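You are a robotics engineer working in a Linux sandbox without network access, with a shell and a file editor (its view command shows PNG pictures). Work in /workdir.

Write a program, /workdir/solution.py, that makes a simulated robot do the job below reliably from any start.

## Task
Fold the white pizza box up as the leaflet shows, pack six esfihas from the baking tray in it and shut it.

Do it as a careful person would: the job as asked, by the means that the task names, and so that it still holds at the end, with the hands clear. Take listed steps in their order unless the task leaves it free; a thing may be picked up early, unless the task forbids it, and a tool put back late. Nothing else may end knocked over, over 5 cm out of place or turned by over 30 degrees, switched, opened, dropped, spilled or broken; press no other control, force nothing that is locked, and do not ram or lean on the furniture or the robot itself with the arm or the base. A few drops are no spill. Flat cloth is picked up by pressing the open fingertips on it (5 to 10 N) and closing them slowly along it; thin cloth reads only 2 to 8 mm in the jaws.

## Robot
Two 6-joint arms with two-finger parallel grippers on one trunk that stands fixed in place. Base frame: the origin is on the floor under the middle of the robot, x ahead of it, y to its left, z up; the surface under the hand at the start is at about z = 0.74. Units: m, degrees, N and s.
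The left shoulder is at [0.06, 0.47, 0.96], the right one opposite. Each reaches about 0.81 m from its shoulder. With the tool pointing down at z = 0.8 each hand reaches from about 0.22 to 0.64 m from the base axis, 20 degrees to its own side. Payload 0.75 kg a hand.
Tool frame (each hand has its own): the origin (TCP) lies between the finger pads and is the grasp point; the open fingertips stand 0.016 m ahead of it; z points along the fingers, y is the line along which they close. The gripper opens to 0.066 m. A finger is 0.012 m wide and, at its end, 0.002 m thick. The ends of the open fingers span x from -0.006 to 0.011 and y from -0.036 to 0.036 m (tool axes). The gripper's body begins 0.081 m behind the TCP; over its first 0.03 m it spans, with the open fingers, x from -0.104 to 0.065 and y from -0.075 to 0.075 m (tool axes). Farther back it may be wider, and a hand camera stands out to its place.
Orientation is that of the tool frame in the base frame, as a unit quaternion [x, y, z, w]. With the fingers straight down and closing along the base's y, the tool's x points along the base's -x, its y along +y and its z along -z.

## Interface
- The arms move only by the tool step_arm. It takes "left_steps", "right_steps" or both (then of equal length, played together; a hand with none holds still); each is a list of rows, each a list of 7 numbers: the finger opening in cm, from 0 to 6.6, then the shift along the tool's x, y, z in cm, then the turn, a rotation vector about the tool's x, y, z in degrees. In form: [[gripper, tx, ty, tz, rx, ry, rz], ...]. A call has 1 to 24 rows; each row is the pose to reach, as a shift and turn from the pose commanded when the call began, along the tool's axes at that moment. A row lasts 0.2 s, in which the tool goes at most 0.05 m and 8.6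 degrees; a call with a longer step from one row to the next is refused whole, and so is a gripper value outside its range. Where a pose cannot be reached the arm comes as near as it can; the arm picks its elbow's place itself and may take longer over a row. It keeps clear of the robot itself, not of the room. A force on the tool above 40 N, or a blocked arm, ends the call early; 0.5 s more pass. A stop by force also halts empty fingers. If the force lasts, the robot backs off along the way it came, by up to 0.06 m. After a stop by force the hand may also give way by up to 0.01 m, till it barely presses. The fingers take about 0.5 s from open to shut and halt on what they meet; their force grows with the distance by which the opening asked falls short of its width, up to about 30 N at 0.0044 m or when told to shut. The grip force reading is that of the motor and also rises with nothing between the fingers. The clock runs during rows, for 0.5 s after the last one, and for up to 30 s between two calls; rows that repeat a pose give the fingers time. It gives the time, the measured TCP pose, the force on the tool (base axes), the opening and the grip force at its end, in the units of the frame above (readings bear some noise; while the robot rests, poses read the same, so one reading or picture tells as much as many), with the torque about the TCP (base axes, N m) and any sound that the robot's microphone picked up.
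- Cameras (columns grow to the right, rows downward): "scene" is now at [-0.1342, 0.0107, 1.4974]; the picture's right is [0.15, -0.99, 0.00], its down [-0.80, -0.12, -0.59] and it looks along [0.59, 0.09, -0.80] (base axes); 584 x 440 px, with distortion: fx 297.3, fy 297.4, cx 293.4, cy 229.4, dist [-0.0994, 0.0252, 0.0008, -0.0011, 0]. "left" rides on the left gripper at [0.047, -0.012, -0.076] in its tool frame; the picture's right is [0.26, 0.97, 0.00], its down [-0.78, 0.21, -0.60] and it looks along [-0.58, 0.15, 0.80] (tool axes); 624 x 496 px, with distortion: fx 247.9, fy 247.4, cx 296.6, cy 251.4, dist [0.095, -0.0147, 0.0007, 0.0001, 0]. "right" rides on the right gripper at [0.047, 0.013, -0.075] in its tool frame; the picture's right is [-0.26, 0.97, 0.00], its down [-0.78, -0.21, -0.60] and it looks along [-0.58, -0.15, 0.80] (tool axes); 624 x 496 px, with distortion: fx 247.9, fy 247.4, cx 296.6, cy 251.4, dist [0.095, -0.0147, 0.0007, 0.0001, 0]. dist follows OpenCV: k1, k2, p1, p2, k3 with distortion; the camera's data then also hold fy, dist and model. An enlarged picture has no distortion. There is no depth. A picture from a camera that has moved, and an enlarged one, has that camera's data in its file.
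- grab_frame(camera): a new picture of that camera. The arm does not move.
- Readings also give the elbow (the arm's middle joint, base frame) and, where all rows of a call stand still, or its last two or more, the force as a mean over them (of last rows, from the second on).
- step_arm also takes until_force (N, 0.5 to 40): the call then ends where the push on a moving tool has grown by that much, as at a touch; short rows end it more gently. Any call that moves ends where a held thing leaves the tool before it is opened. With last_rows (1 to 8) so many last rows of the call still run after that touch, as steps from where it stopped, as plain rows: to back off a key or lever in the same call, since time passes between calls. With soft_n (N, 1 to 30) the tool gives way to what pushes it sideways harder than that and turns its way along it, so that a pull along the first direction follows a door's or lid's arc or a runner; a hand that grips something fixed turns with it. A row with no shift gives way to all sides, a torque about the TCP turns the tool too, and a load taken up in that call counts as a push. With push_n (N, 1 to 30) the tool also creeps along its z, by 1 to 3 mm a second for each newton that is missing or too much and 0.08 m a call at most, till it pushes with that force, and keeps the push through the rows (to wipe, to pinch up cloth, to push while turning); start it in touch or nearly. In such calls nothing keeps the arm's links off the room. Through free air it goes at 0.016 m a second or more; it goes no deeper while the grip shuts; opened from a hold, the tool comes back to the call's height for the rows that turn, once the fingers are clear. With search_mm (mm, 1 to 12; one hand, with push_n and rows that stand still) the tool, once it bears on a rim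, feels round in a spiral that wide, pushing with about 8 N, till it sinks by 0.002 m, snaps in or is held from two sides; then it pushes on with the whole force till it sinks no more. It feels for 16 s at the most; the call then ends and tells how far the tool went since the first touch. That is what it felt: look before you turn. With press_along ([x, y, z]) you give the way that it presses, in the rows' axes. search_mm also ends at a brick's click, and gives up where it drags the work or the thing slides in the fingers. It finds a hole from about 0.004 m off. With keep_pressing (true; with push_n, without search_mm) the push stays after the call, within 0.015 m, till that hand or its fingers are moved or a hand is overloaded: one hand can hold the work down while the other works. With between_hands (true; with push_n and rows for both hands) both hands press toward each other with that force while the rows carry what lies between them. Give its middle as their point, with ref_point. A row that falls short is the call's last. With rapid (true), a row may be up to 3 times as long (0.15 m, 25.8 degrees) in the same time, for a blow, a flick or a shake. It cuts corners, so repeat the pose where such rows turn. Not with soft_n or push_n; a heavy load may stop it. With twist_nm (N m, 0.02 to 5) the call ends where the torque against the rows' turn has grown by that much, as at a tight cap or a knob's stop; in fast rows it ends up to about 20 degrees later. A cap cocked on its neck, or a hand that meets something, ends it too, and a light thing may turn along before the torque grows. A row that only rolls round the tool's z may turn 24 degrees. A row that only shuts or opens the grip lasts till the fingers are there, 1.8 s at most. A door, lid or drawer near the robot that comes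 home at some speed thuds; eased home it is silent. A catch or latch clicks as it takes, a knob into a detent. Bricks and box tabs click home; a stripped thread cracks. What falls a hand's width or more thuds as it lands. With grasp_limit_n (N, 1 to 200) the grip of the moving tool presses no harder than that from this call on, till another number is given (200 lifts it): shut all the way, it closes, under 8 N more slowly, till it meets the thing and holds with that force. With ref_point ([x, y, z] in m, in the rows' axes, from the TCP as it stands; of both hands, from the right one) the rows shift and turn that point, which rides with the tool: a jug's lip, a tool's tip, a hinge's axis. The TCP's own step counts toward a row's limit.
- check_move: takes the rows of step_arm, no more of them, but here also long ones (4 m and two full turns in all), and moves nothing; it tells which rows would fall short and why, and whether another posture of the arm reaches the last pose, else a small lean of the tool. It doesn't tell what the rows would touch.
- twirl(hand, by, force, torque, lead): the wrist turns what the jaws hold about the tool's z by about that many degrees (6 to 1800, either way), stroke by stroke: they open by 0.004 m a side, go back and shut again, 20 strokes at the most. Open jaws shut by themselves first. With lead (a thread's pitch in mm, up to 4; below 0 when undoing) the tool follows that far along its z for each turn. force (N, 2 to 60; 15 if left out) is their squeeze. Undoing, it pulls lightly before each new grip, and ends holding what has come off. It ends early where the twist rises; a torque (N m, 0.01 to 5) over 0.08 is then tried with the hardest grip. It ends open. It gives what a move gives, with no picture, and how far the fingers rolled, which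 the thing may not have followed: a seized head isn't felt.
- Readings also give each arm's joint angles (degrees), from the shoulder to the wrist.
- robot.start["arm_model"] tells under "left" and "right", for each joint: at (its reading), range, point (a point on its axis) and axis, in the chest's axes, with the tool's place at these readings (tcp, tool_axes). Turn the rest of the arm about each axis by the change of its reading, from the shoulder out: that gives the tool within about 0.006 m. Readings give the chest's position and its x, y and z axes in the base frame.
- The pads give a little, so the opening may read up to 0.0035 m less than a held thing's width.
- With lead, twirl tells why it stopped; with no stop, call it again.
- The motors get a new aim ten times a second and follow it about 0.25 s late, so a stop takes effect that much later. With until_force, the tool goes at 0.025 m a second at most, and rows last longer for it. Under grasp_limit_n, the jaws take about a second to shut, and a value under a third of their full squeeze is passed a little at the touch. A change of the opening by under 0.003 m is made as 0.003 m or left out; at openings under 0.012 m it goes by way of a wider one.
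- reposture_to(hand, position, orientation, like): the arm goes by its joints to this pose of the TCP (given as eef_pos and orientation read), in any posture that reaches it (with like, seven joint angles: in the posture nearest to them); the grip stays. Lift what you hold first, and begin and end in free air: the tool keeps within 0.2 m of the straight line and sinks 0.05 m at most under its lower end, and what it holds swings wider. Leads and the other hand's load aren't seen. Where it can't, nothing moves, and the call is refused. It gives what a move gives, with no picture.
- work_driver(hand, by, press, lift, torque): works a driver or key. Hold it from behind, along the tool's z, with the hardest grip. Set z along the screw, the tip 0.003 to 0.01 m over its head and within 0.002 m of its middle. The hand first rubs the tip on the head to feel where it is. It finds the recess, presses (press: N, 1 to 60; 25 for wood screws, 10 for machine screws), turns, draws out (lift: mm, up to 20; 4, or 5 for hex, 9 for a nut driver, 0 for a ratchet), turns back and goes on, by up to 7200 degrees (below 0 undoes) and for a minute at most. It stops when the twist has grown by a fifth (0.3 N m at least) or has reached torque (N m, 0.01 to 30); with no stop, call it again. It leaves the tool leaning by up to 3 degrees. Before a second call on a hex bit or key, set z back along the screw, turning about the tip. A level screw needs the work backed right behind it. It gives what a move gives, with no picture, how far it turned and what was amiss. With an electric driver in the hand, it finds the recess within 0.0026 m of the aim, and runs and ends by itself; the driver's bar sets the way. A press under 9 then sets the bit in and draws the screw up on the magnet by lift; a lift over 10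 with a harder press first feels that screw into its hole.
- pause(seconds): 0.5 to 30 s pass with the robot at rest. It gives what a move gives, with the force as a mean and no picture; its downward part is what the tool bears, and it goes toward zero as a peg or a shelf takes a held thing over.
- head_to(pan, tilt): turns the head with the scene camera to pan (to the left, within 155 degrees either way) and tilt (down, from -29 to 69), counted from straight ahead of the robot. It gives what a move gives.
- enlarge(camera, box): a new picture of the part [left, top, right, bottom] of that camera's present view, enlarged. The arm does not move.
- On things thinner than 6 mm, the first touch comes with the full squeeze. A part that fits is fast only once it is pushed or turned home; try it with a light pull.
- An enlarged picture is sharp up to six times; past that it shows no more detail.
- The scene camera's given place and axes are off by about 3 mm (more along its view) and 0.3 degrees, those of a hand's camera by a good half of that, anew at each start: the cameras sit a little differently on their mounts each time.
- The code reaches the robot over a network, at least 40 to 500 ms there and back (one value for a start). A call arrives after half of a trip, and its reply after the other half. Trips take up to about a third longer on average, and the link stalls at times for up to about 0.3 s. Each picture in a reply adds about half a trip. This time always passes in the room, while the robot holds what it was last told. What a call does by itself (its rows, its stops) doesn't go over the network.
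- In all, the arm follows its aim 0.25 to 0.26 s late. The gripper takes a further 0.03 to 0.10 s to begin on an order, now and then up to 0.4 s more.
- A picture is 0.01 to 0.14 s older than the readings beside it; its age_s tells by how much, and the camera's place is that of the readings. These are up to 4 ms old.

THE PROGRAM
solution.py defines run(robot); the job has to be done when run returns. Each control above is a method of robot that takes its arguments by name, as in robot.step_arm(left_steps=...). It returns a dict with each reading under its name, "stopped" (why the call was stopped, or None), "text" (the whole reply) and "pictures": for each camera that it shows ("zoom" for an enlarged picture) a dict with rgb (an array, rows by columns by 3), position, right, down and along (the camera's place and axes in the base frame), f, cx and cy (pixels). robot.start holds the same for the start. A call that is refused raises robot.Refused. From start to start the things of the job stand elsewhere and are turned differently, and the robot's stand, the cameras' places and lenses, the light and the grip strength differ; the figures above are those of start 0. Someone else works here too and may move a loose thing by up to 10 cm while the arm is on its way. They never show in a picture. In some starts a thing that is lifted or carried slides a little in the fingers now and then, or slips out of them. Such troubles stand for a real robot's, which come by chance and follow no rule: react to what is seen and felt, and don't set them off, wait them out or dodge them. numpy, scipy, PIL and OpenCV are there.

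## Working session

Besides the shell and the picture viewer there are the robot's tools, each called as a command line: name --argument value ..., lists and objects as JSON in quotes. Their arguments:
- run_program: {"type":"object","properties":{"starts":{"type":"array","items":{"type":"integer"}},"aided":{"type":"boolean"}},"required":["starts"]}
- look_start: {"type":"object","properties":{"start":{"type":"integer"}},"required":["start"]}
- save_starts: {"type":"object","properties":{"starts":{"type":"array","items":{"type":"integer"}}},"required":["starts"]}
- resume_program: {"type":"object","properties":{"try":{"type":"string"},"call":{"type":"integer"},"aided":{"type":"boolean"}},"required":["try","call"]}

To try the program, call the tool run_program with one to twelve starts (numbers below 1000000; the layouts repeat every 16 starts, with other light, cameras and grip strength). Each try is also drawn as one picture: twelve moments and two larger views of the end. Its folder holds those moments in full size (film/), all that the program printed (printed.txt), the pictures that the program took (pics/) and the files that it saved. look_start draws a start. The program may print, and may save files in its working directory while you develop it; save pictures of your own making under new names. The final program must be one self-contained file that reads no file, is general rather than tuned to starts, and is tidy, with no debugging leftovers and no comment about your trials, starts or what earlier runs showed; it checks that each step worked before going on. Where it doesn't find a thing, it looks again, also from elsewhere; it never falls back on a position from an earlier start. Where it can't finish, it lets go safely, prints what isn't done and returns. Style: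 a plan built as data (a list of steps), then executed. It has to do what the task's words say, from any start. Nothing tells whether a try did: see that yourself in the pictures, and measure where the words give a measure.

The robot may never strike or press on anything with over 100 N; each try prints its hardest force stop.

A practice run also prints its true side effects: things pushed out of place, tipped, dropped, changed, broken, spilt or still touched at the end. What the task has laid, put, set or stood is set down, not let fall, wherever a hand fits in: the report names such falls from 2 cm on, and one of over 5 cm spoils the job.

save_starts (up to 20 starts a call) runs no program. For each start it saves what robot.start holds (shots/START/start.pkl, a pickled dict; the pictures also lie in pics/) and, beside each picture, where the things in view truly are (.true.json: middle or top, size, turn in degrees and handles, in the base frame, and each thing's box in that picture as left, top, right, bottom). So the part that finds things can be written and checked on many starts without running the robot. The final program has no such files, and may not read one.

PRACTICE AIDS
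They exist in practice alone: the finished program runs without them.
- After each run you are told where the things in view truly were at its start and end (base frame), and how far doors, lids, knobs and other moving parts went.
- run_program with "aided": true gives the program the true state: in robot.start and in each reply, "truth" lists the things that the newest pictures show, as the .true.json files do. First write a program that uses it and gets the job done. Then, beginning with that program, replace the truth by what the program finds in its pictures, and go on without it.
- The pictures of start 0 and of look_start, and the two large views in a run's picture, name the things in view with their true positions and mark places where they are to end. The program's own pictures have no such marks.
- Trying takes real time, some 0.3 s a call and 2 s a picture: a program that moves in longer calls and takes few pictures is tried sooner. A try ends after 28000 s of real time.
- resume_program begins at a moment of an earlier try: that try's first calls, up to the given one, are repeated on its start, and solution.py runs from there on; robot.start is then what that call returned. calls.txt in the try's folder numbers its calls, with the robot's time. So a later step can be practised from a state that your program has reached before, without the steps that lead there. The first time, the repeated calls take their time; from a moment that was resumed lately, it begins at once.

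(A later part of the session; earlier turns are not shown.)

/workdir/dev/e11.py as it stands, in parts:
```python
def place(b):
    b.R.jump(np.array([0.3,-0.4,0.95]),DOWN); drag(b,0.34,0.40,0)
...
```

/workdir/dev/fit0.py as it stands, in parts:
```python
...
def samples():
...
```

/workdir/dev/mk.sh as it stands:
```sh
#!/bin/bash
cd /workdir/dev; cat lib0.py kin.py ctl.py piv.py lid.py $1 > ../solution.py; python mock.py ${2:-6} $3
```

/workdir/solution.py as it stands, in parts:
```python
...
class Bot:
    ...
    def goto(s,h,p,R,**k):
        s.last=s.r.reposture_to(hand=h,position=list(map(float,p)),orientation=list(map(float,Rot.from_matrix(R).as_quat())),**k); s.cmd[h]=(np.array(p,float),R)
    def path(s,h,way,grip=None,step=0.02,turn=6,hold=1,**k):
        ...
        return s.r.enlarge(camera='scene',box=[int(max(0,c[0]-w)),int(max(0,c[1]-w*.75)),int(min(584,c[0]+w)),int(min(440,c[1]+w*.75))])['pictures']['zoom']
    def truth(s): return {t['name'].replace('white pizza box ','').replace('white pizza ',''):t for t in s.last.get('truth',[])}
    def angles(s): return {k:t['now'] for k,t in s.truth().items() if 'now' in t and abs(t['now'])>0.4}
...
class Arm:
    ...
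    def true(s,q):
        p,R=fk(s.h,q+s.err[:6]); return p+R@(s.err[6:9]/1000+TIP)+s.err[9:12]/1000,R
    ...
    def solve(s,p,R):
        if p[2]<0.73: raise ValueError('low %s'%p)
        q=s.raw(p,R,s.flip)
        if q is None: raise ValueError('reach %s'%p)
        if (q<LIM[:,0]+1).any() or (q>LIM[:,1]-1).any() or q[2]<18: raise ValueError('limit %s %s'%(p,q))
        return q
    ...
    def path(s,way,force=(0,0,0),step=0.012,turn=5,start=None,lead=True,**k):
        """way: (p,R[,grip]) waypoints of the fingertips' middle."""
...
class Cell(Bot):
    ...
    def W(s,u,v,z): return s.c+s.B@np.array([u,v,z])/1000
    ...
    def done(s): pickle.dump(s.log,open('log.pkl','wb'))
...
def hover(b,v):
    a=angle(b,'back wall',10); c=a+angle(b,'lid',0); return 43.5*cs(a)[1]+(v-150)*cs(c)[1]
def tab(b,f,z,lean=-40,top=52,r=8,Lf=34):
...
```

View /tmp/a.png

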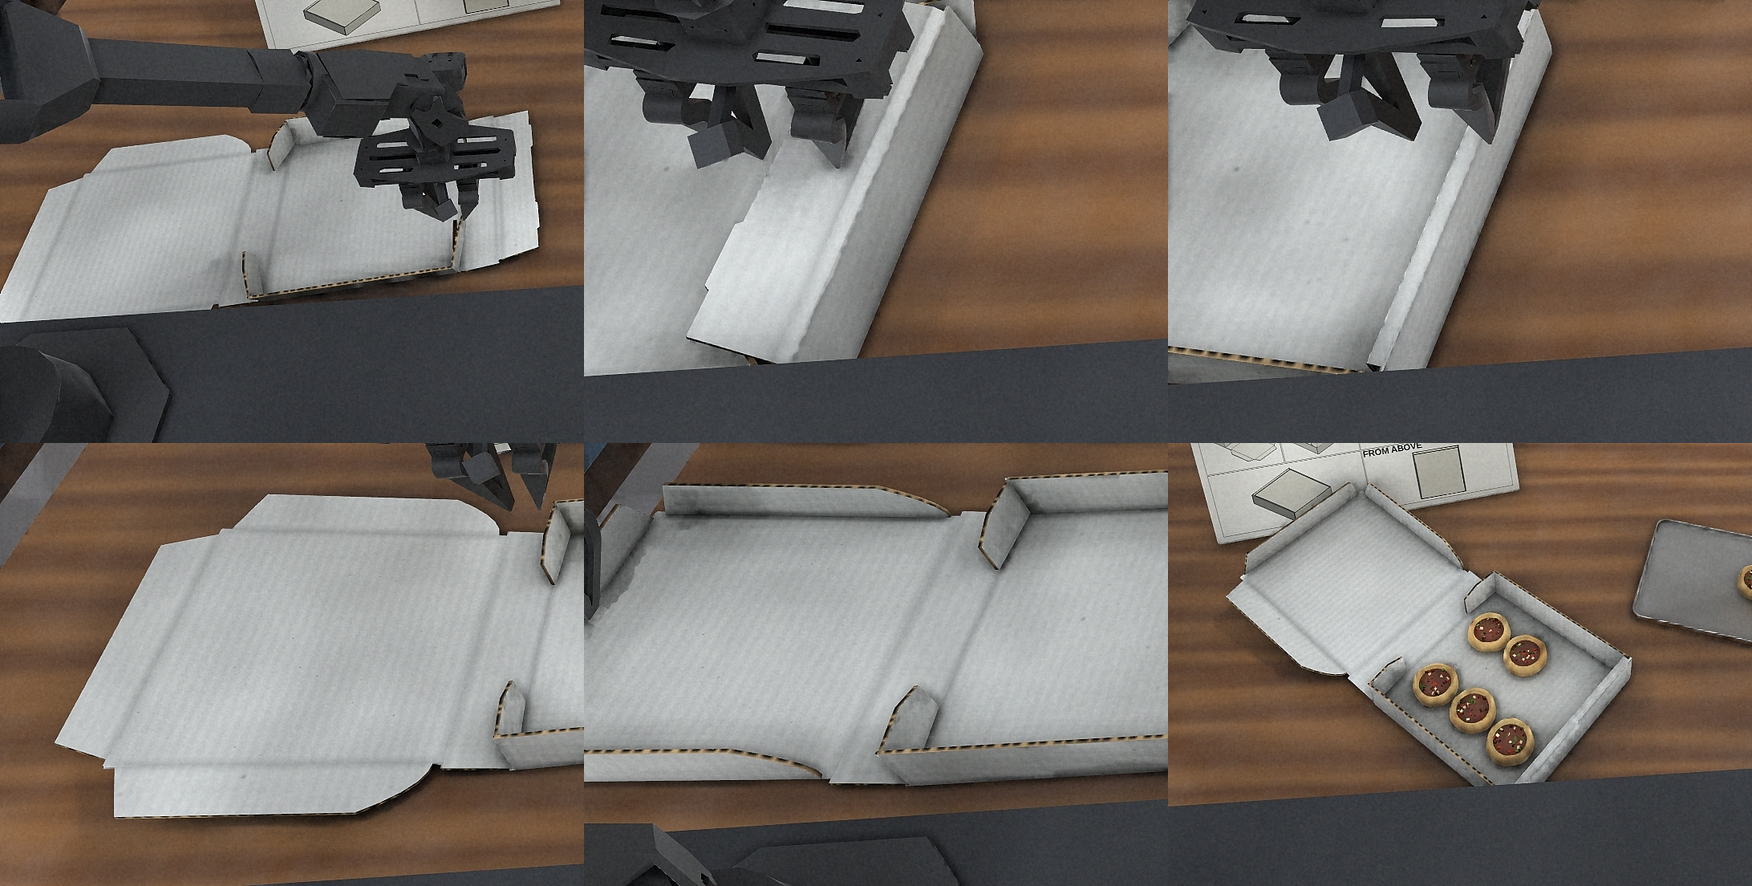

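```bash
mkdir -p /workdir/src; cd /workdir/src
cat > a_base.py <<'E'
"""Fold a flat pizza box, pack six esfihas in it and shut it.

Lengths are in millimetres and angles in degrees, except where they go to or
come from the robot. The box frame has its origin on the table under the middle
of the base, u across the box (away from the robot) and v toward the lid.

Creases spring back by about two fifths, so each is bent well past its place.
A model of the blank is matched to the camera's pictures before and after every
move, and a step of the plan is repeated until the pictures show it done.
"""
from collections import namedtuple

import cv2
import numpy as np
from scipy.spatial.transform import Rotation

TABLE = 740.0
UP = np.array([0.0, 0.0, 1.0])


class Retry(Exception):
    """A move was broken off; look again and go on from what is seen."""


class GiveUp(Exception):
    """The job cannot be finished."""


# ---------------------------------------------------------------- geometry

def unit(v):
    v = np.asarray(v, float)
    return v / (np.linalg.norm(v, axis=-1, keepdims=True) + 1e-12)


def cs(angle):
    """Cosine and sine."""
    return np.array([np.cos(np.radians(angle)), np.sin(np.radians(angle))])


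def turn(vector):
    """Rotation matrix of a rotation vector."""
    return Rotation.from_rotvec(vector, degrees=True).as_matrix()


def turn_of(matrix):
    return Rotation.from_matrix(matrix).as_rotvec(degrees=True)


def about(axis, angle):
    """Rotation(s) about the y (1) or z (2) axis."""
    c, s = cs(np.asarray(angle, float))
    i, j = (axis + 1) % 3, (axis + 2) % 3
    R = np.zeros(np.shape(c) + (3, 3))
    R[..., axis, axis] = 1
    R[..., i, i], R[..., i, j], R[..., j, i], R[..., j, j] = c, -s, s, c
    return R


def frame(along, closing):
    """Tool orientation from the way the fingers point and the line they close on."""
    z = unit(along)
    y = unit(closing - z * np.dot(closing, z))
    return np.column_stack([np.cross(y, z), y, z])


def steps(start, end, size):
    """Values from just after start up to end, no more than size apart."""
    return np.linspace(start, end, int(abs(end - start) / size) + 2)[1:]


E
cat > b_model.py <<'E'
# ---------------------------------------------------------------- the blank

CARD = 3.0
SIDE_U, WALL_V, EAR_V, WING_U, FLAP_V = 101.5, 106.5, 103.0, 97.5, 350.5
SIDE, FRONT, TOP, INNER, BACK, LID, WING = 41.8, 42.8, 7.3, 38.9, 43.5, 200.5, 34.0

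Panel = namedtuple('Panel', 'parent hinge out outlines')


def mirrored(half):
    return half + [(-u, v) for u, v in reversed(half)]


def blank_panels():
    """The flat blank: each panel's parent, hinge point, outward direction and convex outlines."""
    tab = [(39, -195.5), (40, -198.5), (71, -198.5), (72, -195.5)]
    panels = {
        'base': Panel(None, (0, 0), (0, 1), [mirrored([(SIDE_U, -WALL_V), (SIDE_U, WALL_V)])]),
        'front wall': Panel('base', (0, -WALL_V), (0, -1), [mirrored([(101.3, -149.3), (101.3, -WALL_V)])]),
        'wall top': Panel('front wall', (0, -149.3), (0, -1), [mirrored([(98, -156.6), (98.5, -149.3)])]),
        'inner wall': Panel('wall top', (0, -156.6), (0, -1),
                            [mirrored([(95.5, -195.5), (98, -156.6)]), tab, [(-u, v) for u, v in tab]]),
        'back wall': Panel('base', (0, WALL_V), (0, 1), [mirrored([(100.5, WALL_V), (100.5, 150)])]),
        'lid': Panel('back wall', (0, 150), (0, 1), [mirrored([(WING_U, 150), (WING_U, FLAP_V)])]),
        'flap': Panel('lid', (0, FLAP_V), (0, 1), [mirrored([(92.5, FLAP_V), (80.5, 385)])]),
    }
    for name, s in (('near', -1), ('far', 1)):
        for part, parent, hinge, out, outline in (
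                ('side', 'base', (SIDE_U, 0), (1, 0),
                 [(SIDE_U, -EAR_V), (143.3, -EAR_V), (143.3, EAR_V), (SIDE_U, EAR_V)]),
                ('front ear', name + ' side', (122.5, -EAR_V), (0, -1),
                 [(103.5, -EAR_V), (103.5, -157.7), (131.5, -157.7), (141.5, -137), (141.5, -EAR_V)]),
                ('back ear', name + ' side', (122.5, EAR_V), (0, 1),
                 [(103.5, EAR_V), (141.5, EAR_V), (141.5, 133), (131.5, 152.8), (103.5, 152.8)]),
                ('wing', 'lid', (WING_U, 250), (1, 0),
                 [(WING_U, 155.5), (104, 157.5), (113, 166), (123, 178), (131.5, 192.5), (131.5, 330),
                  (WING_U, 344)])):
            panels[name + ' ' + part] = Panel(parent, (s * hinge[0], hinge[1]), (s * out[0], out[1]),
                                              [[(s * u, v) for u, v in outline]])
    return panels


PANELS = blank_panels()
NAMES = list(PANELS)


def lineage(name):
    return [name] + lineage(PANELS[name].parent) if name else []


# CARRIES[k, i]: the crease of panel k swings panel i.
CARRIES = np.array([[k in lineage(i) for i in NAMES] for k in NAMES])


class Slabs:
    """The panels as convex slabs in the flat blank, with sample points along their edges."""

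    def __init__(self):
        planes, white, self.owner, samples = [], [], [], []
        for index, name in enumerate(NAMES):
            creases = [p for n, p in PANELS.items() if p.parent and name in (n, p.parent)]
            for outline in PANELS[name].outlines:
                corners = np.array([(u, v, CARD / 2) for u, v in outline], float)
                faces = [(0, 0, 1, CARD), (0, 0, -1, 0)]
                plain = [True, True]
                for a, b in zip(corners, np.roll(corners, -1, 0)):
                    along = unit(b - a)
                    out = np.cross(along, UP)
                    out *= np.sign(out @ (a - corners.mean(0)))
                    crease = any(abs(np.dot(a[:2] - p.hinge, p.out)) + abs(np.dot(b[:2] - p.hinge, p.out)) < 0.1
                                 for p in creases)
                    faces.append((*out, out @ a + crease))
                    plain.append(crease)
                    length = np.linalg.norm(b - a)
                    count = int(round(length / 6))
                    samples += [(*(a + along * length * (i + 0.5) / count + out * crease + UP * z), *along, index)
                                for i in range(count) for z in (-CARD / 2, CARD / 2)]
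                planes.append(faces + faces[:1] * (9 - len(faces)))
                white.append(plain + plain[:1] * (9 - len(plain)))
                self.owner.append(index)
        self.planes, self.white, samples = np.array(planes, float), np.array(white), np.array(samples)
        self.points, self.tangents, self.panel = samples[:, :3], samples[:, 3:6], samples[:, 6].astype(int)


SLABS = Slabs()


class Box:
    """Where the box stands (x, y, yaw) and how far each crease is bent."""

    def __init__(self, place, angles=None):
        self.place = np.array(place, float)
        self.angles = np.zeros(len(NAMES)) if angles is None else np.array(angles, float)

    def __getitem__(self, name):
        return self.angles[NAMES.index(name)]

    def __setitem__(self, name, angle):
        self.angles[NAMES.index(name)] = angle

    def copy(self):
        return Box(self.place, self.angles)

    @property
    def origin(self):
        return np.array([self.place[0], self.place[1], TABLE])

    @property
    def axes(self):
        return about(2, self.place[2])

    def to_world(self, points):
        return self.origin + np.asarray(points, float) @ self.axes.T

    def to_box(self, points):
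        return (points - self.origin) @ self.axes

    def frames(self):
        """Each panel's rotation and shift from the flat blank, and its crease's axis and point."""
        R, t, axes, pivots = [self.axes], [self.origin], [UP], [self.origin]
        for name, angle in zip(NAMES[1:], self.angles[1:]):
            panel = PANELS[name]
            k = NAMES.index(panel.parent)
            axis, hinge = np.array([panel.out[1], -panel.out[0], 0.0]), np.array([*panel.hinge, CARD / 2])
            axes.append(R[k] @ axis)
            pivots.append(R[k] @ hinge + t[k])
            R.append(R[k] @ turn(axis * angle))
            t.append(pivots[-1] - R[-1] @ hinge)
        return np.array(R), np.array(t), np.array(axes), np.array(pivots)

    def rim(self, names=NAMES):
        """Points along the edges of these panels."""
        R, t = self.frames()[:2]
        chosen = np.isin(SLABS.panel, [NAMES.index(n) for n in names])
        panel = SLABS.panel[chosen]
        return np.einsum('nij,nj->ni', R[panel], SLABS.points[chosen]) + t[panel]

    def shows_face(self, eye, rays, frames=None):
        """Which rays from the eye first meet a white face (not a cut edge, not nothing)."""
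        R, t = (a[SLABS.owner] for a in (frames or self.frames())[:2])
        normals = np.einsum('sij,spj->spi', R, SLABS.planes[..., :3])
        gap = SLABS.planes[..., 3] + np.einsum('spi,si->sp', normals, t - eye)
        slope = normals.astype(np.float32) @ rays.T.astype(np.float32) + np.float32(1e-9)
        depth = gap.astype(np.float32)[..., None] / slope
        entering = np.where(slope < 0, depth, np.float32(0))
        first = entering.max(1)
        first[(first >= np.where(slope > 0, depth, np.float32(1e9)).min(1)) | (first <= 0)] = np.inf
        slab, ray = first.argmin(0), np.arange(len(rays))
        return np.isfinite(first[slab, ray]) & SLABS.white[slab, entering[slab, :, ray].argmax(1)]


E
cat > c_vision.py <<'E'
# ---------------------------------------------------------------- seeing

class View:
    """A picture without distortion, its camera's pose, and maps of how bright and how brown it is."""

    def __init__(self, picture, error=np.zeros(6)):
        self.f, self.centre = float(picture['f']), np.array([picture['cx'], picture['cy']], float)
        rgb = np.ascontiguousarray(picture['rgb'][..., :3])
        if picture.get('dist') is not None:
            lens = np.array([[self.f, 0, self.centre[0]], [0, picture.get('fy', self.f), self.centre[1]], [0, 0, 1]])
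            square = lens.copy()
            square[1, 1] = self.f
            rgb = cv2.undistort(rgb, lens, np.array(picture['dist'], float), None, square)
        self.rgb = cv2.GaussianBlur(rgb.astype(np.float32), (0, 0), 0.6)
        red, blue = self.rgb[..., 0], self.rgb[..., 2]
        white = np.percentile(blue, 98)
        self.light = blue / np.float32(white)
        self.brown = (red - blue) / (red + blue + np.float32(0.1 * white))
        self.stated = (1000 * np.array(picture['position'], float),
                       np.column_stack([unit(picture[k]) for k in ('right', 'down', 'along')]))
        self.correct(error)

    def correct(self, error):
        self.eye, self.axes = self.stated[0] + error[:3], turn(error[3:]) @ self.stated[1]

    def project(self, points):
        p = (points - self.eye) @ self.axes
        return p[..., :2] / np.maximum(p[..., 2:], 1) * self.f + self.centre

    def rays(self, pixels):
        p = (pixels - self.centre) / self.f
        return np.concatenate([p, np.ones_like(p[..., :1])], -1) @ self.axes.T

    def on_level(self, pixels, z):
        rays = self.rays(np.asarray(pixels, float))
        return self.eye + rays * (z - self.eye[2]) / rays[..., 2:]

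    def covers(self, pixels, border=3):
        return ((pixels > border) & (pixels < np.array(self.light.shape[::-1]) - 1 - border)).all(-1)

    @staticmethod
    def sample(image, pixels):
        return cv2.remap(image, pixels.astype(np.float32), None, cv2.INTER_LINEAR, borderMode=cv2.BORDER_CONSTANT)


Edges = namedtuple('Edges', 'points panel pixels normals weights')


def expected_edges(view, box, panels=None):
    """The points where a white face should end against the table or a cut edge, with normals off the face."""
    frames = box.frames()
    chosen = slice(None) if panels is None else panels[SLABS.panel]
    panel = SLABS.panel[chosen]
    points = np.einsum('nij,nj->ni', frames[0][panel], SLABS.points[chosen]) + frames[1][panel]
    pixels = view.project(points)
    along = view.project(points + np.einsum('nij,nj->ni', frames[0][panel], SLABS.tangents[chosen])) - pixels
    scale = view.f / np.linalg.norm(points - view.eye, axis=1)
    keep = view.covers(pixels) & (view.f < scale * 2.2 * ((points - view.eye) @ view.axes[:, 2]))
    points, panel, pixels, along, scale = (a[keep] for a in (points, panel, pixels, along, scale))
    normals = unit(along[:, ::-1] * [1, -1])
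    aside = normals * 0.3 * scale[:, None]
    rays = view.rays(np.vstack([pixels - aside, pixels + aside]))
    before, after = box.shows_face(view.eye, rays, frames).reshape(2, -1)
    normals[after] *= -1
    weights = np.minimum(1, np.linalg.norm(along, axis=1) / scale)
    return Edges(*(a[before != after] for a in (points, panel, pixels, normals, weights)))


def edge_evidence(view, edges, reach):
    """Across each edge: offsets in pixels, the step down from white there, and whether the robot hides it."""
    offsets = np.arange(-reach - 2, reach + 2.1, 0.5)
    line = edges.pixels[:, None] + edges.normals[:, None] * offsets[:, None]
    beside = edges.normals[:, None, ::-1] * [1.5, -1.5]
    light, brown = (sum(view.sample(image, line + k * beside) for k in (-1, 0, 1)) / 3
                    for image in (view.light, view.brown))
    step = (light[:, 2:-6] - light[:, 6:-2]) / (light[:, 1:-7] + 0.05)
    browner = np.maximum(brown[:, 6:-2], brown[:, 8:]) - brown[:, :-8]
    step *= np.clip(browner / 0.08, 0, 1) * np.clip((light[:, 1:-7] - 0.3) / 0.1, 0, 1)
    hidden = ((light < 0.42) & (brown < 0.1)).mean(1) > 0.4
    return offsets[4:-4], step, hidden


def edge_score(view, box, panels=None, reach=1.5):
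    """How many of the expected edge points are in the picture, and how many should be."""
    edges = expected_edges(view, box, panels)
    if not len(edges.points):
        return 0.0, 0.0
    _, step, hidden = edge_evidence(view, edges, reach)
    found = np.clip(step.max(1) / 0.2, 0, 1)
    return edges.weights @ found, edges.weights @ np.maximum(found, ~hidden)


Matches = namedtuple('Matches', 'points panel gradients misses weights')


def match_edges(view, box, reach):
    """Edge points with their miss in pixels, and the miss's gradient for a shift of each point."""
    edges = expected_edges(view, box)
    if not len(edges.points):
        raise Retry('the box is out of view')
    offsets, step, _ = edge_evidence(view, edges, reach)
    best = (np.minimum(step, 0.2 + 0.2 * step) * (1 - 0.3 * (offsets / reach) ** 2)).argmax(1)
    rows = np.arange(len(best))
    low, peak, high = (step[rows, np.clip(best + k, 0, len(offsets) - 1)] for k in (-1, 0, 1))
    misses = -offsets[best] - np.clip(0.25 * (high - low) / np.maximum(2 * peak - low - high, 1e-3), -0.5, 0.5)
    slant = (edges.normals * (edges.pixels - view.centre)).sum(1)
    depth = (edges.points - view.eye) @ view.axes[:, 2]
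    gradients = np.c_[edges.normals * view.f, -slant] @ view.axes.T / depth[:, None]
    weights = edges.weights * np.clip((peak - 0.06) / 0.1, 0, 1)
    return Matches(edges.points, edges.panel, gradients, misses, weights)


def swing_columns(matches, axes, pivots):
    """Change of each miss per degree that the points swing about each of these axes."""
    moved = np.cross(axes, matches.points[:, None] - pivots)
    return np.radians(np.einsum('nkj,nj->nk', moved, matches.gradients))


def robust_step(columns, misses, weights, scale, offset, spread):
    """Least-squares change that discounts far misses, under a prior that wants the offset undone."""
    change = np.zeros(columns.shape[1])
    for width in (2 * scale, scale, scale):
        left = misses + columns @ change
        weighted = columns.T * weights / (1 + (left / width) ** 2) ** 2 / (2 * scale) ** 2
        information = weighted @ columns + np.diag(spread ** -2.0)
        change = -np.linalg.solve(information, weighted @ misses + offset / spread ** 2)
    return change, information


def search_place(view, box, radius, swing, pitch):
    """Coarse search for the place where the box's outline has card inside it and table outside."""
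    edges = expected_edges(view, box)
    scale = view.f / np.linalg.norm(edges.points - view.eye, axis=1, keepdims=True)
    card = np.clip((view.light - 0.35) / 0.15, 0, 1) * (view.brown < 0.14) - (view.brown > 0.2)
    card = cv2.GaussianBlur(card.astype(np.float32), (0, 0), max(1.0, pitch * scale.mean() / 3))
    pixels = np.vstack([edges.pixels + edges.normals * scale * k * pitch for k in (-0.8, 0.8)])
    face = box.shows_face(view.eye, view.rays(pixels))
    points = view.on_level(pixels, np.tile(edges.points[:, 2:], (2, 1)))
    every = max(1, len(points) // 400)
    points, signs = box.to_box(points)[::every], np.where(face, 1 / face.mean(), -1 / (1 - face.mean()))[::every]
    shifts = np.arange(-radius, radius + 1, pitch)
    shifts = np.stack(np.meshgrid(shifts, shifts, [0]), -1).reshape(-1, 3)
    best = (-np.inf, None)
    for yaw in np.arange(-swing, swing + 0.1, pitch / 3):
        moved = Box(box.place + [0, 0, yaw]).to_world(points) + shifts[:, None]
        scores = view.sample(card, view.project(moved)) @ signs / len(signs)
        scores -= 1e-4 * (np.linalg.norm(shifts, axis=1) + abs(yaw))
        best = max(best, (scores.max(), (*shifts[scores.argmax()][:2], yaw)))
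    return Box(box.place + best[1], box.angles)


def refine(view, box, spread, reaches=(8, 5, 3, 2, 2)):
    """Fit place and angles to the edges; spread tells how far each angle may be from the given one."""
    fitted = box.copy()
    spread = np.r_[30, 30, 10, spread[1:]]
    for reach in reaches:
        matches = match_edges(view, fitted, reach)
        swings = swing_columns(matches, *fitted.frames()[2:]) * CARRIES.T[matches.panel]
        offset = np.r_[fitted.place - box.place, (fitted.angles - box.angles)[1:]]
        change, _ = robust_step(np.c_[matches.gradients[:, :2], swings], matches.misses, matches.weights,
                                0.25 * reach, offset, spread)
        fitted.place += change[:3]
        fitted.angles[1:] += change[3:]
    return fitted


def scan_angle(view, box, name, low, high):
    """Set one crease to the angle in this range that explains the most edges."""
    trial, panels, expected = box.copy(), CARRIES[NAMES.index(name)], box[name]
    angles = np.arange(low, high + 0.1, 0.5 if name in ('back wall', 'lid') else 1.5)
    scores = []
    for trial[name] in angles:
        found, due = edge_score(view, trial, panels)
        scores.append(found - 0.3 * due - abs(trial[name] - expected) / 30)
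    box[name] = angles[np.convolve(np.pad(scores, 1, 'edge'), [1, 2, 1], 'valid').argmax()]


E
cat > t0.py <<'E'
import sys,glob,json,time,pickle
for f in ('a_base','b_model','c_vision'): exec(open('/workdir/src/%s.py'%f).read())
from PIL import Image
np.set_printoptions(suppress=True,precision=1,linewidth=200)
def load(path):
    p=json.load(open(path.replace('.png','.json'))); p['rgb']=np.array(Image.open(path).convert('RGB')); return p
def draw(view,box,k=1):
    im=cv2.resize(np.clip(view.rgb,0,255).astype(np.uint8),None,fx=k,fy=k,interpolation=cv2.INTER_CUBIC); e=expected_edges(view,box); _,st,hid=edge_evidence(view,e,1.5)
    for p,s,h in zip(e.pixels,st.max(1),hid): cv2.circle(im,tuple(np.round(((p+.5)*k-.5)*16).astype(int)),14,(0,255,0) if s>0.12 else (0,80,255) if h else (255,0,0),-1,cv2.LINE_AA,4)
    return im
def montage(ims,c,path='/tmp/a.png'):
    h=max(i.shape[0] for i in ims); w=max(i.shape[1] for i in ims); W=np.zeros((h*-(-len(ims)//c),w*c,3),np.uint8)
    for i,m in enumerate(ims): W[i//c*h:i//c*h+m.shape[0],i%c*w:i%c*w+m.shape[1]]=m
    Image.fromarray(W).save(path)
def truth0(n): return json.load(open('/workdir/shots/%d/pics/000_scene.true.json'%n))
E
cat > t1.py <<'E'
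exec(open('t0.py').read())
print(len(SLABS.points))
for n in range(16):
    v=View(load('/workdir/shots/%d/pics/000_scene.png'%n)); T=truth0(n); T=T if isinstance(T,list) else T['things']; b=[t for t in T if t['name']=='white pizza box'][0]
    t=time.time(); B=search_place(v,Box((400,220,0)),240,40,12); t1=time.time(); B=refine(v,B,np.full(15,.01),(5,3,2,2)); print(n,B.place,B.place-[b['centre'][0]*1000,b['centre'][1]*1000,b['yaw']],b['size'],np.array(edge_score(v,B)),round(t1-t,2),round(time.time()-t1,2))
E
python3 t1.py
```

```text
2186
0 [397.4 102.4  16.4] [ 3.4  1.4 -0.6] [0.203, 0.213, 0.003] [241.9 314.2] 0.71 0.03
1 [357.6 303.6  -5.8] [ 6.6 -4.4  0.2] [0.203, 0.213, 0.003] [239.8 309.9] 1.17 0.03
2 [310.  136.3  -6.6] [ 4.   1.3 -0.6] [0.203, 0.213, 0.003] [207.8 259.1] 0.62 0.03
3 [367.6 187.8   2.4] [ 0.6 -6.2  0.4] [0.203, 0.213, 0.003] [276.4 392.6] 1.19 0.02
4 [322.1 257.7   1.2] [-0.9 -0.3  0.2] [0.203, 0.213, 0.003] [224.7 278.7] 1.22 0.03
5 [483.7 239.4  -4. ] [ 2.7  0.4 -0. ] [0.203, 0.213, 0.003] [293.7 368.4] 0.62 0.03
6 [417.9 148.4   1.3] [4.9 6.4 0.3] [0.203, 0.213, 0.003] [307.1 360.7] 0.64 0.03
7 [379.2 380.6  -2.2] [-0.8  0.6 -0.2] [0.203, 0.213, 0.003] [283.2 343.3] 0.63 0.02
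8 [402.6 291.7  18. ] [-1.4 -1.3  0. ] [0.203, 0.213, 0.003] [266.6 332.6] 0.6 0.02
9 [349.6 135.4  24.2] [ 3.6 -3.6  0.2] [0.203, 0.213, 0.003] [197.7 246.9] 0.61 0.02
10 [441.9 238.3  13.6] [ 0.9 -6.7  0.6] [0.203, 0.213, 0.003] [286.1 361.2] 0.62 0.03
11 [376.1 279.2   8.3] [ 4.1 -2.8 -0.7] [0.203, 0.213, 0.003] [280.8 354.4] 0.64 0.02
12 [390.  182.6   5.8] [-4.  -3.4 -0.2] [0.203, 0.213, 0.003] [302.8 361.5] 1.29 0.03
13 [416.1 164.6  17.4] [-0.9 -1.4 -0.6] [0.203, 0.213, 0.003] [269.4 333.5] 0.6 0.03
14 [425.1 352.6 -16.3] [0.1 5.6 0.7] [0.203, 0.213, 0.003] [289.8 345.3] 0.62 0.03
15 [411.1 167.5  22.5] [ 4.1 -1.5 -0.5] [0.203, 0.213, 0.003] [221.9 282.9] 0.64 0.03
```

```bash
cd /workdir; ls -la . src dev
```

```text
.:
total 100
drwxr-xr-x  9 agent agent  4096 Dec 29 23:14 .
drwxr-xr-x 22 root  root   4096 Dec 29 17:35 ..
drwxr-xr-x  2 agent agent  4096 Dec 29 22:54 dev
drwxr-xr-x  2 agent agent  4096 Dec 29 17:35 pics
drwxr-xr-x 79 agent agent  4096 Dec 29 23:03 runs
drwxr-xr-x 18 agent agent  4096 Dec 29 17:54 shots
-rw-r--r--  1 agent agent 50461 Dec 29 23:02 solution.py
drwxr-xr-x  2 agent agent  4096 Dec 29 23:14 src
drwxr-xr-x  3 agent agent  4096 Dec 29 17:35 start0
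drwxr-xr-x  2 agent agent  4096 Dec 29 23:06 state

dev:
total 212
drwxr-xr-x 2 agent agent  4096 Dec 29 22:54 .
drwxr-xr-x 9 agent agent  4096 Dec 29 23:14 ..
-rw-r--r-- 1 agent agent  1304 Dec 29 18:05 an2.py
-rw-r--r-- 1 agent agent   748 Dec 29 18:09 an3.py
-rw-r--r-- 1 agent agent  1216 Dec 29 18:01 cal0.py
-rw-r--r-- 1 agent agent  9982 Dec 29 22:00 ctl.py
-rw-r--r-- 1 agent agent  1482 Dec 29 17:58 e1.py
-rw-r--r-- 1 agent agent  1081 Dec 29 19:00 e10.py
-rw-r--r-- 1 agent agent  1132 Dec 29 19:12 e11.py
-rw-r--r-- 1 agent agent  1587 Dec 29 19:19 e12.py
-rw-r--r-- 1 agent agent  1962 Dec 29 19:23 e13.py
-rw-r--r-- 1 agent agent   449 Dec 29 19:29 e14.py
-rw-r--r-- 1 agent agent   519 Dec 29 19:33 e15.py
-rw-r--r-- 1 agent agent   297 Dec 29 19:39 e16.py
-rw-r--r-- 1 agent agent   225 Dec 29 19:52 e17.py
-rw-r--r-- 1 agent agent   139 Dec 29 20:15 e18.py
-rw-r--r-- 1 agent agent   171 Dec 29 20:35 e19.py
-rw-r--r-- 1 agent agent   970 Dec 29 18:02 e2.py
-rw-r--r-- 1 agent agent   113 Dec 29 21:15 e20.py
-rw-r--r-- 1 agent agent   245 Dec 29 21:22 e21.py
-rw-r--r-- 1 agent agent   116 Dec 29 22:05 e22.py
-rw-r--r-- 1 agent agent  1421 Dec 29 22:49 e23.py
-rw-r--r-- 1 agent agent  1799 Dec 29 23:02 e24.py
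-rw-r--r-- 1 agent agent  1067 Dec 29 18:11 e3.py
-rw-r--r-- 1 agent agent  1267 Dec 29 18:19 e4.py
-rw-r--r-- 1 agent agent   765 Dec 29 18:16 e5.py
-rw-r--r-- 1 agent agent   895 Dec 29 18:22 e6.py
-rw-r--r-- 1 agent agent  1218 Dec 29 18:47 e7.py
-rw-r--r-- 1 agent agent  1539 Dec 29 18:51 e8.py
-rw-r--r-- 1 agent agent  1240 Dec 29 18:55 e9.py
-rw-r--r-- 1 agent agent  3704 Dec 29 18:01 fit0.py
-rw-r--r-- 1 agent agent  2062 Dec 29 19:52 kin.py
-rwxr-xr-x 1 agent agent   855 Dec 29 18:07 last.sh
-rw-r--r-- 1 agent agent  2832 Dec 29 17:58 lib0.py
-rw-r--r-- 1 agent agent  8625 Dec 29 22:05 lid.py
-rw-r--r-- 1 agent agent  1376 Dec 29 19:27 map1.py
-rwxr-xr-x 1 agent agent   116 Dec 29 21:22 mk.sh
-rw-r--r-- 1 agent agent  2551 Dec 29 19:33 mock.py
-rw-r--r-- 1 agent agent 25161 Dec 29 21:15 piv.py
-rw-r--r-- 1 agent agent   912 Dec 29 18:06 tips.py
-rw-r--r-- 1 agent agent  1119 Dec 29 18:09 tips2.py
-rw-r--r-- 1 agent agent   819 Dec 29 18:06 top.py
-rw-r--r-- 1 agent agent   867 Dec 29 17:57 util.py

src:
total 40
drwxr-xr-x 2 agent agent 4096 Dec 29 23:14 .
drwxr-xr-x 9 agent agent 4096 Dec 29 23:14 ..
-rw-r--r-- 1 agent agent 2108 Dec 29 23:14 a_base.py
-rw-r--r-- 1 agent agent 7077 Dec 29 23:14 b_model.py
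-rw-r--r-- 1 agent agent 9206 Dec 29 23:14 c_vision.py
-rw-r--r-- 1 agent agent 1077 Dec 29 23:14 t0.py
-rw-r--r-- 1 agent agent  513 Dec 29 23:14 t1.py
```

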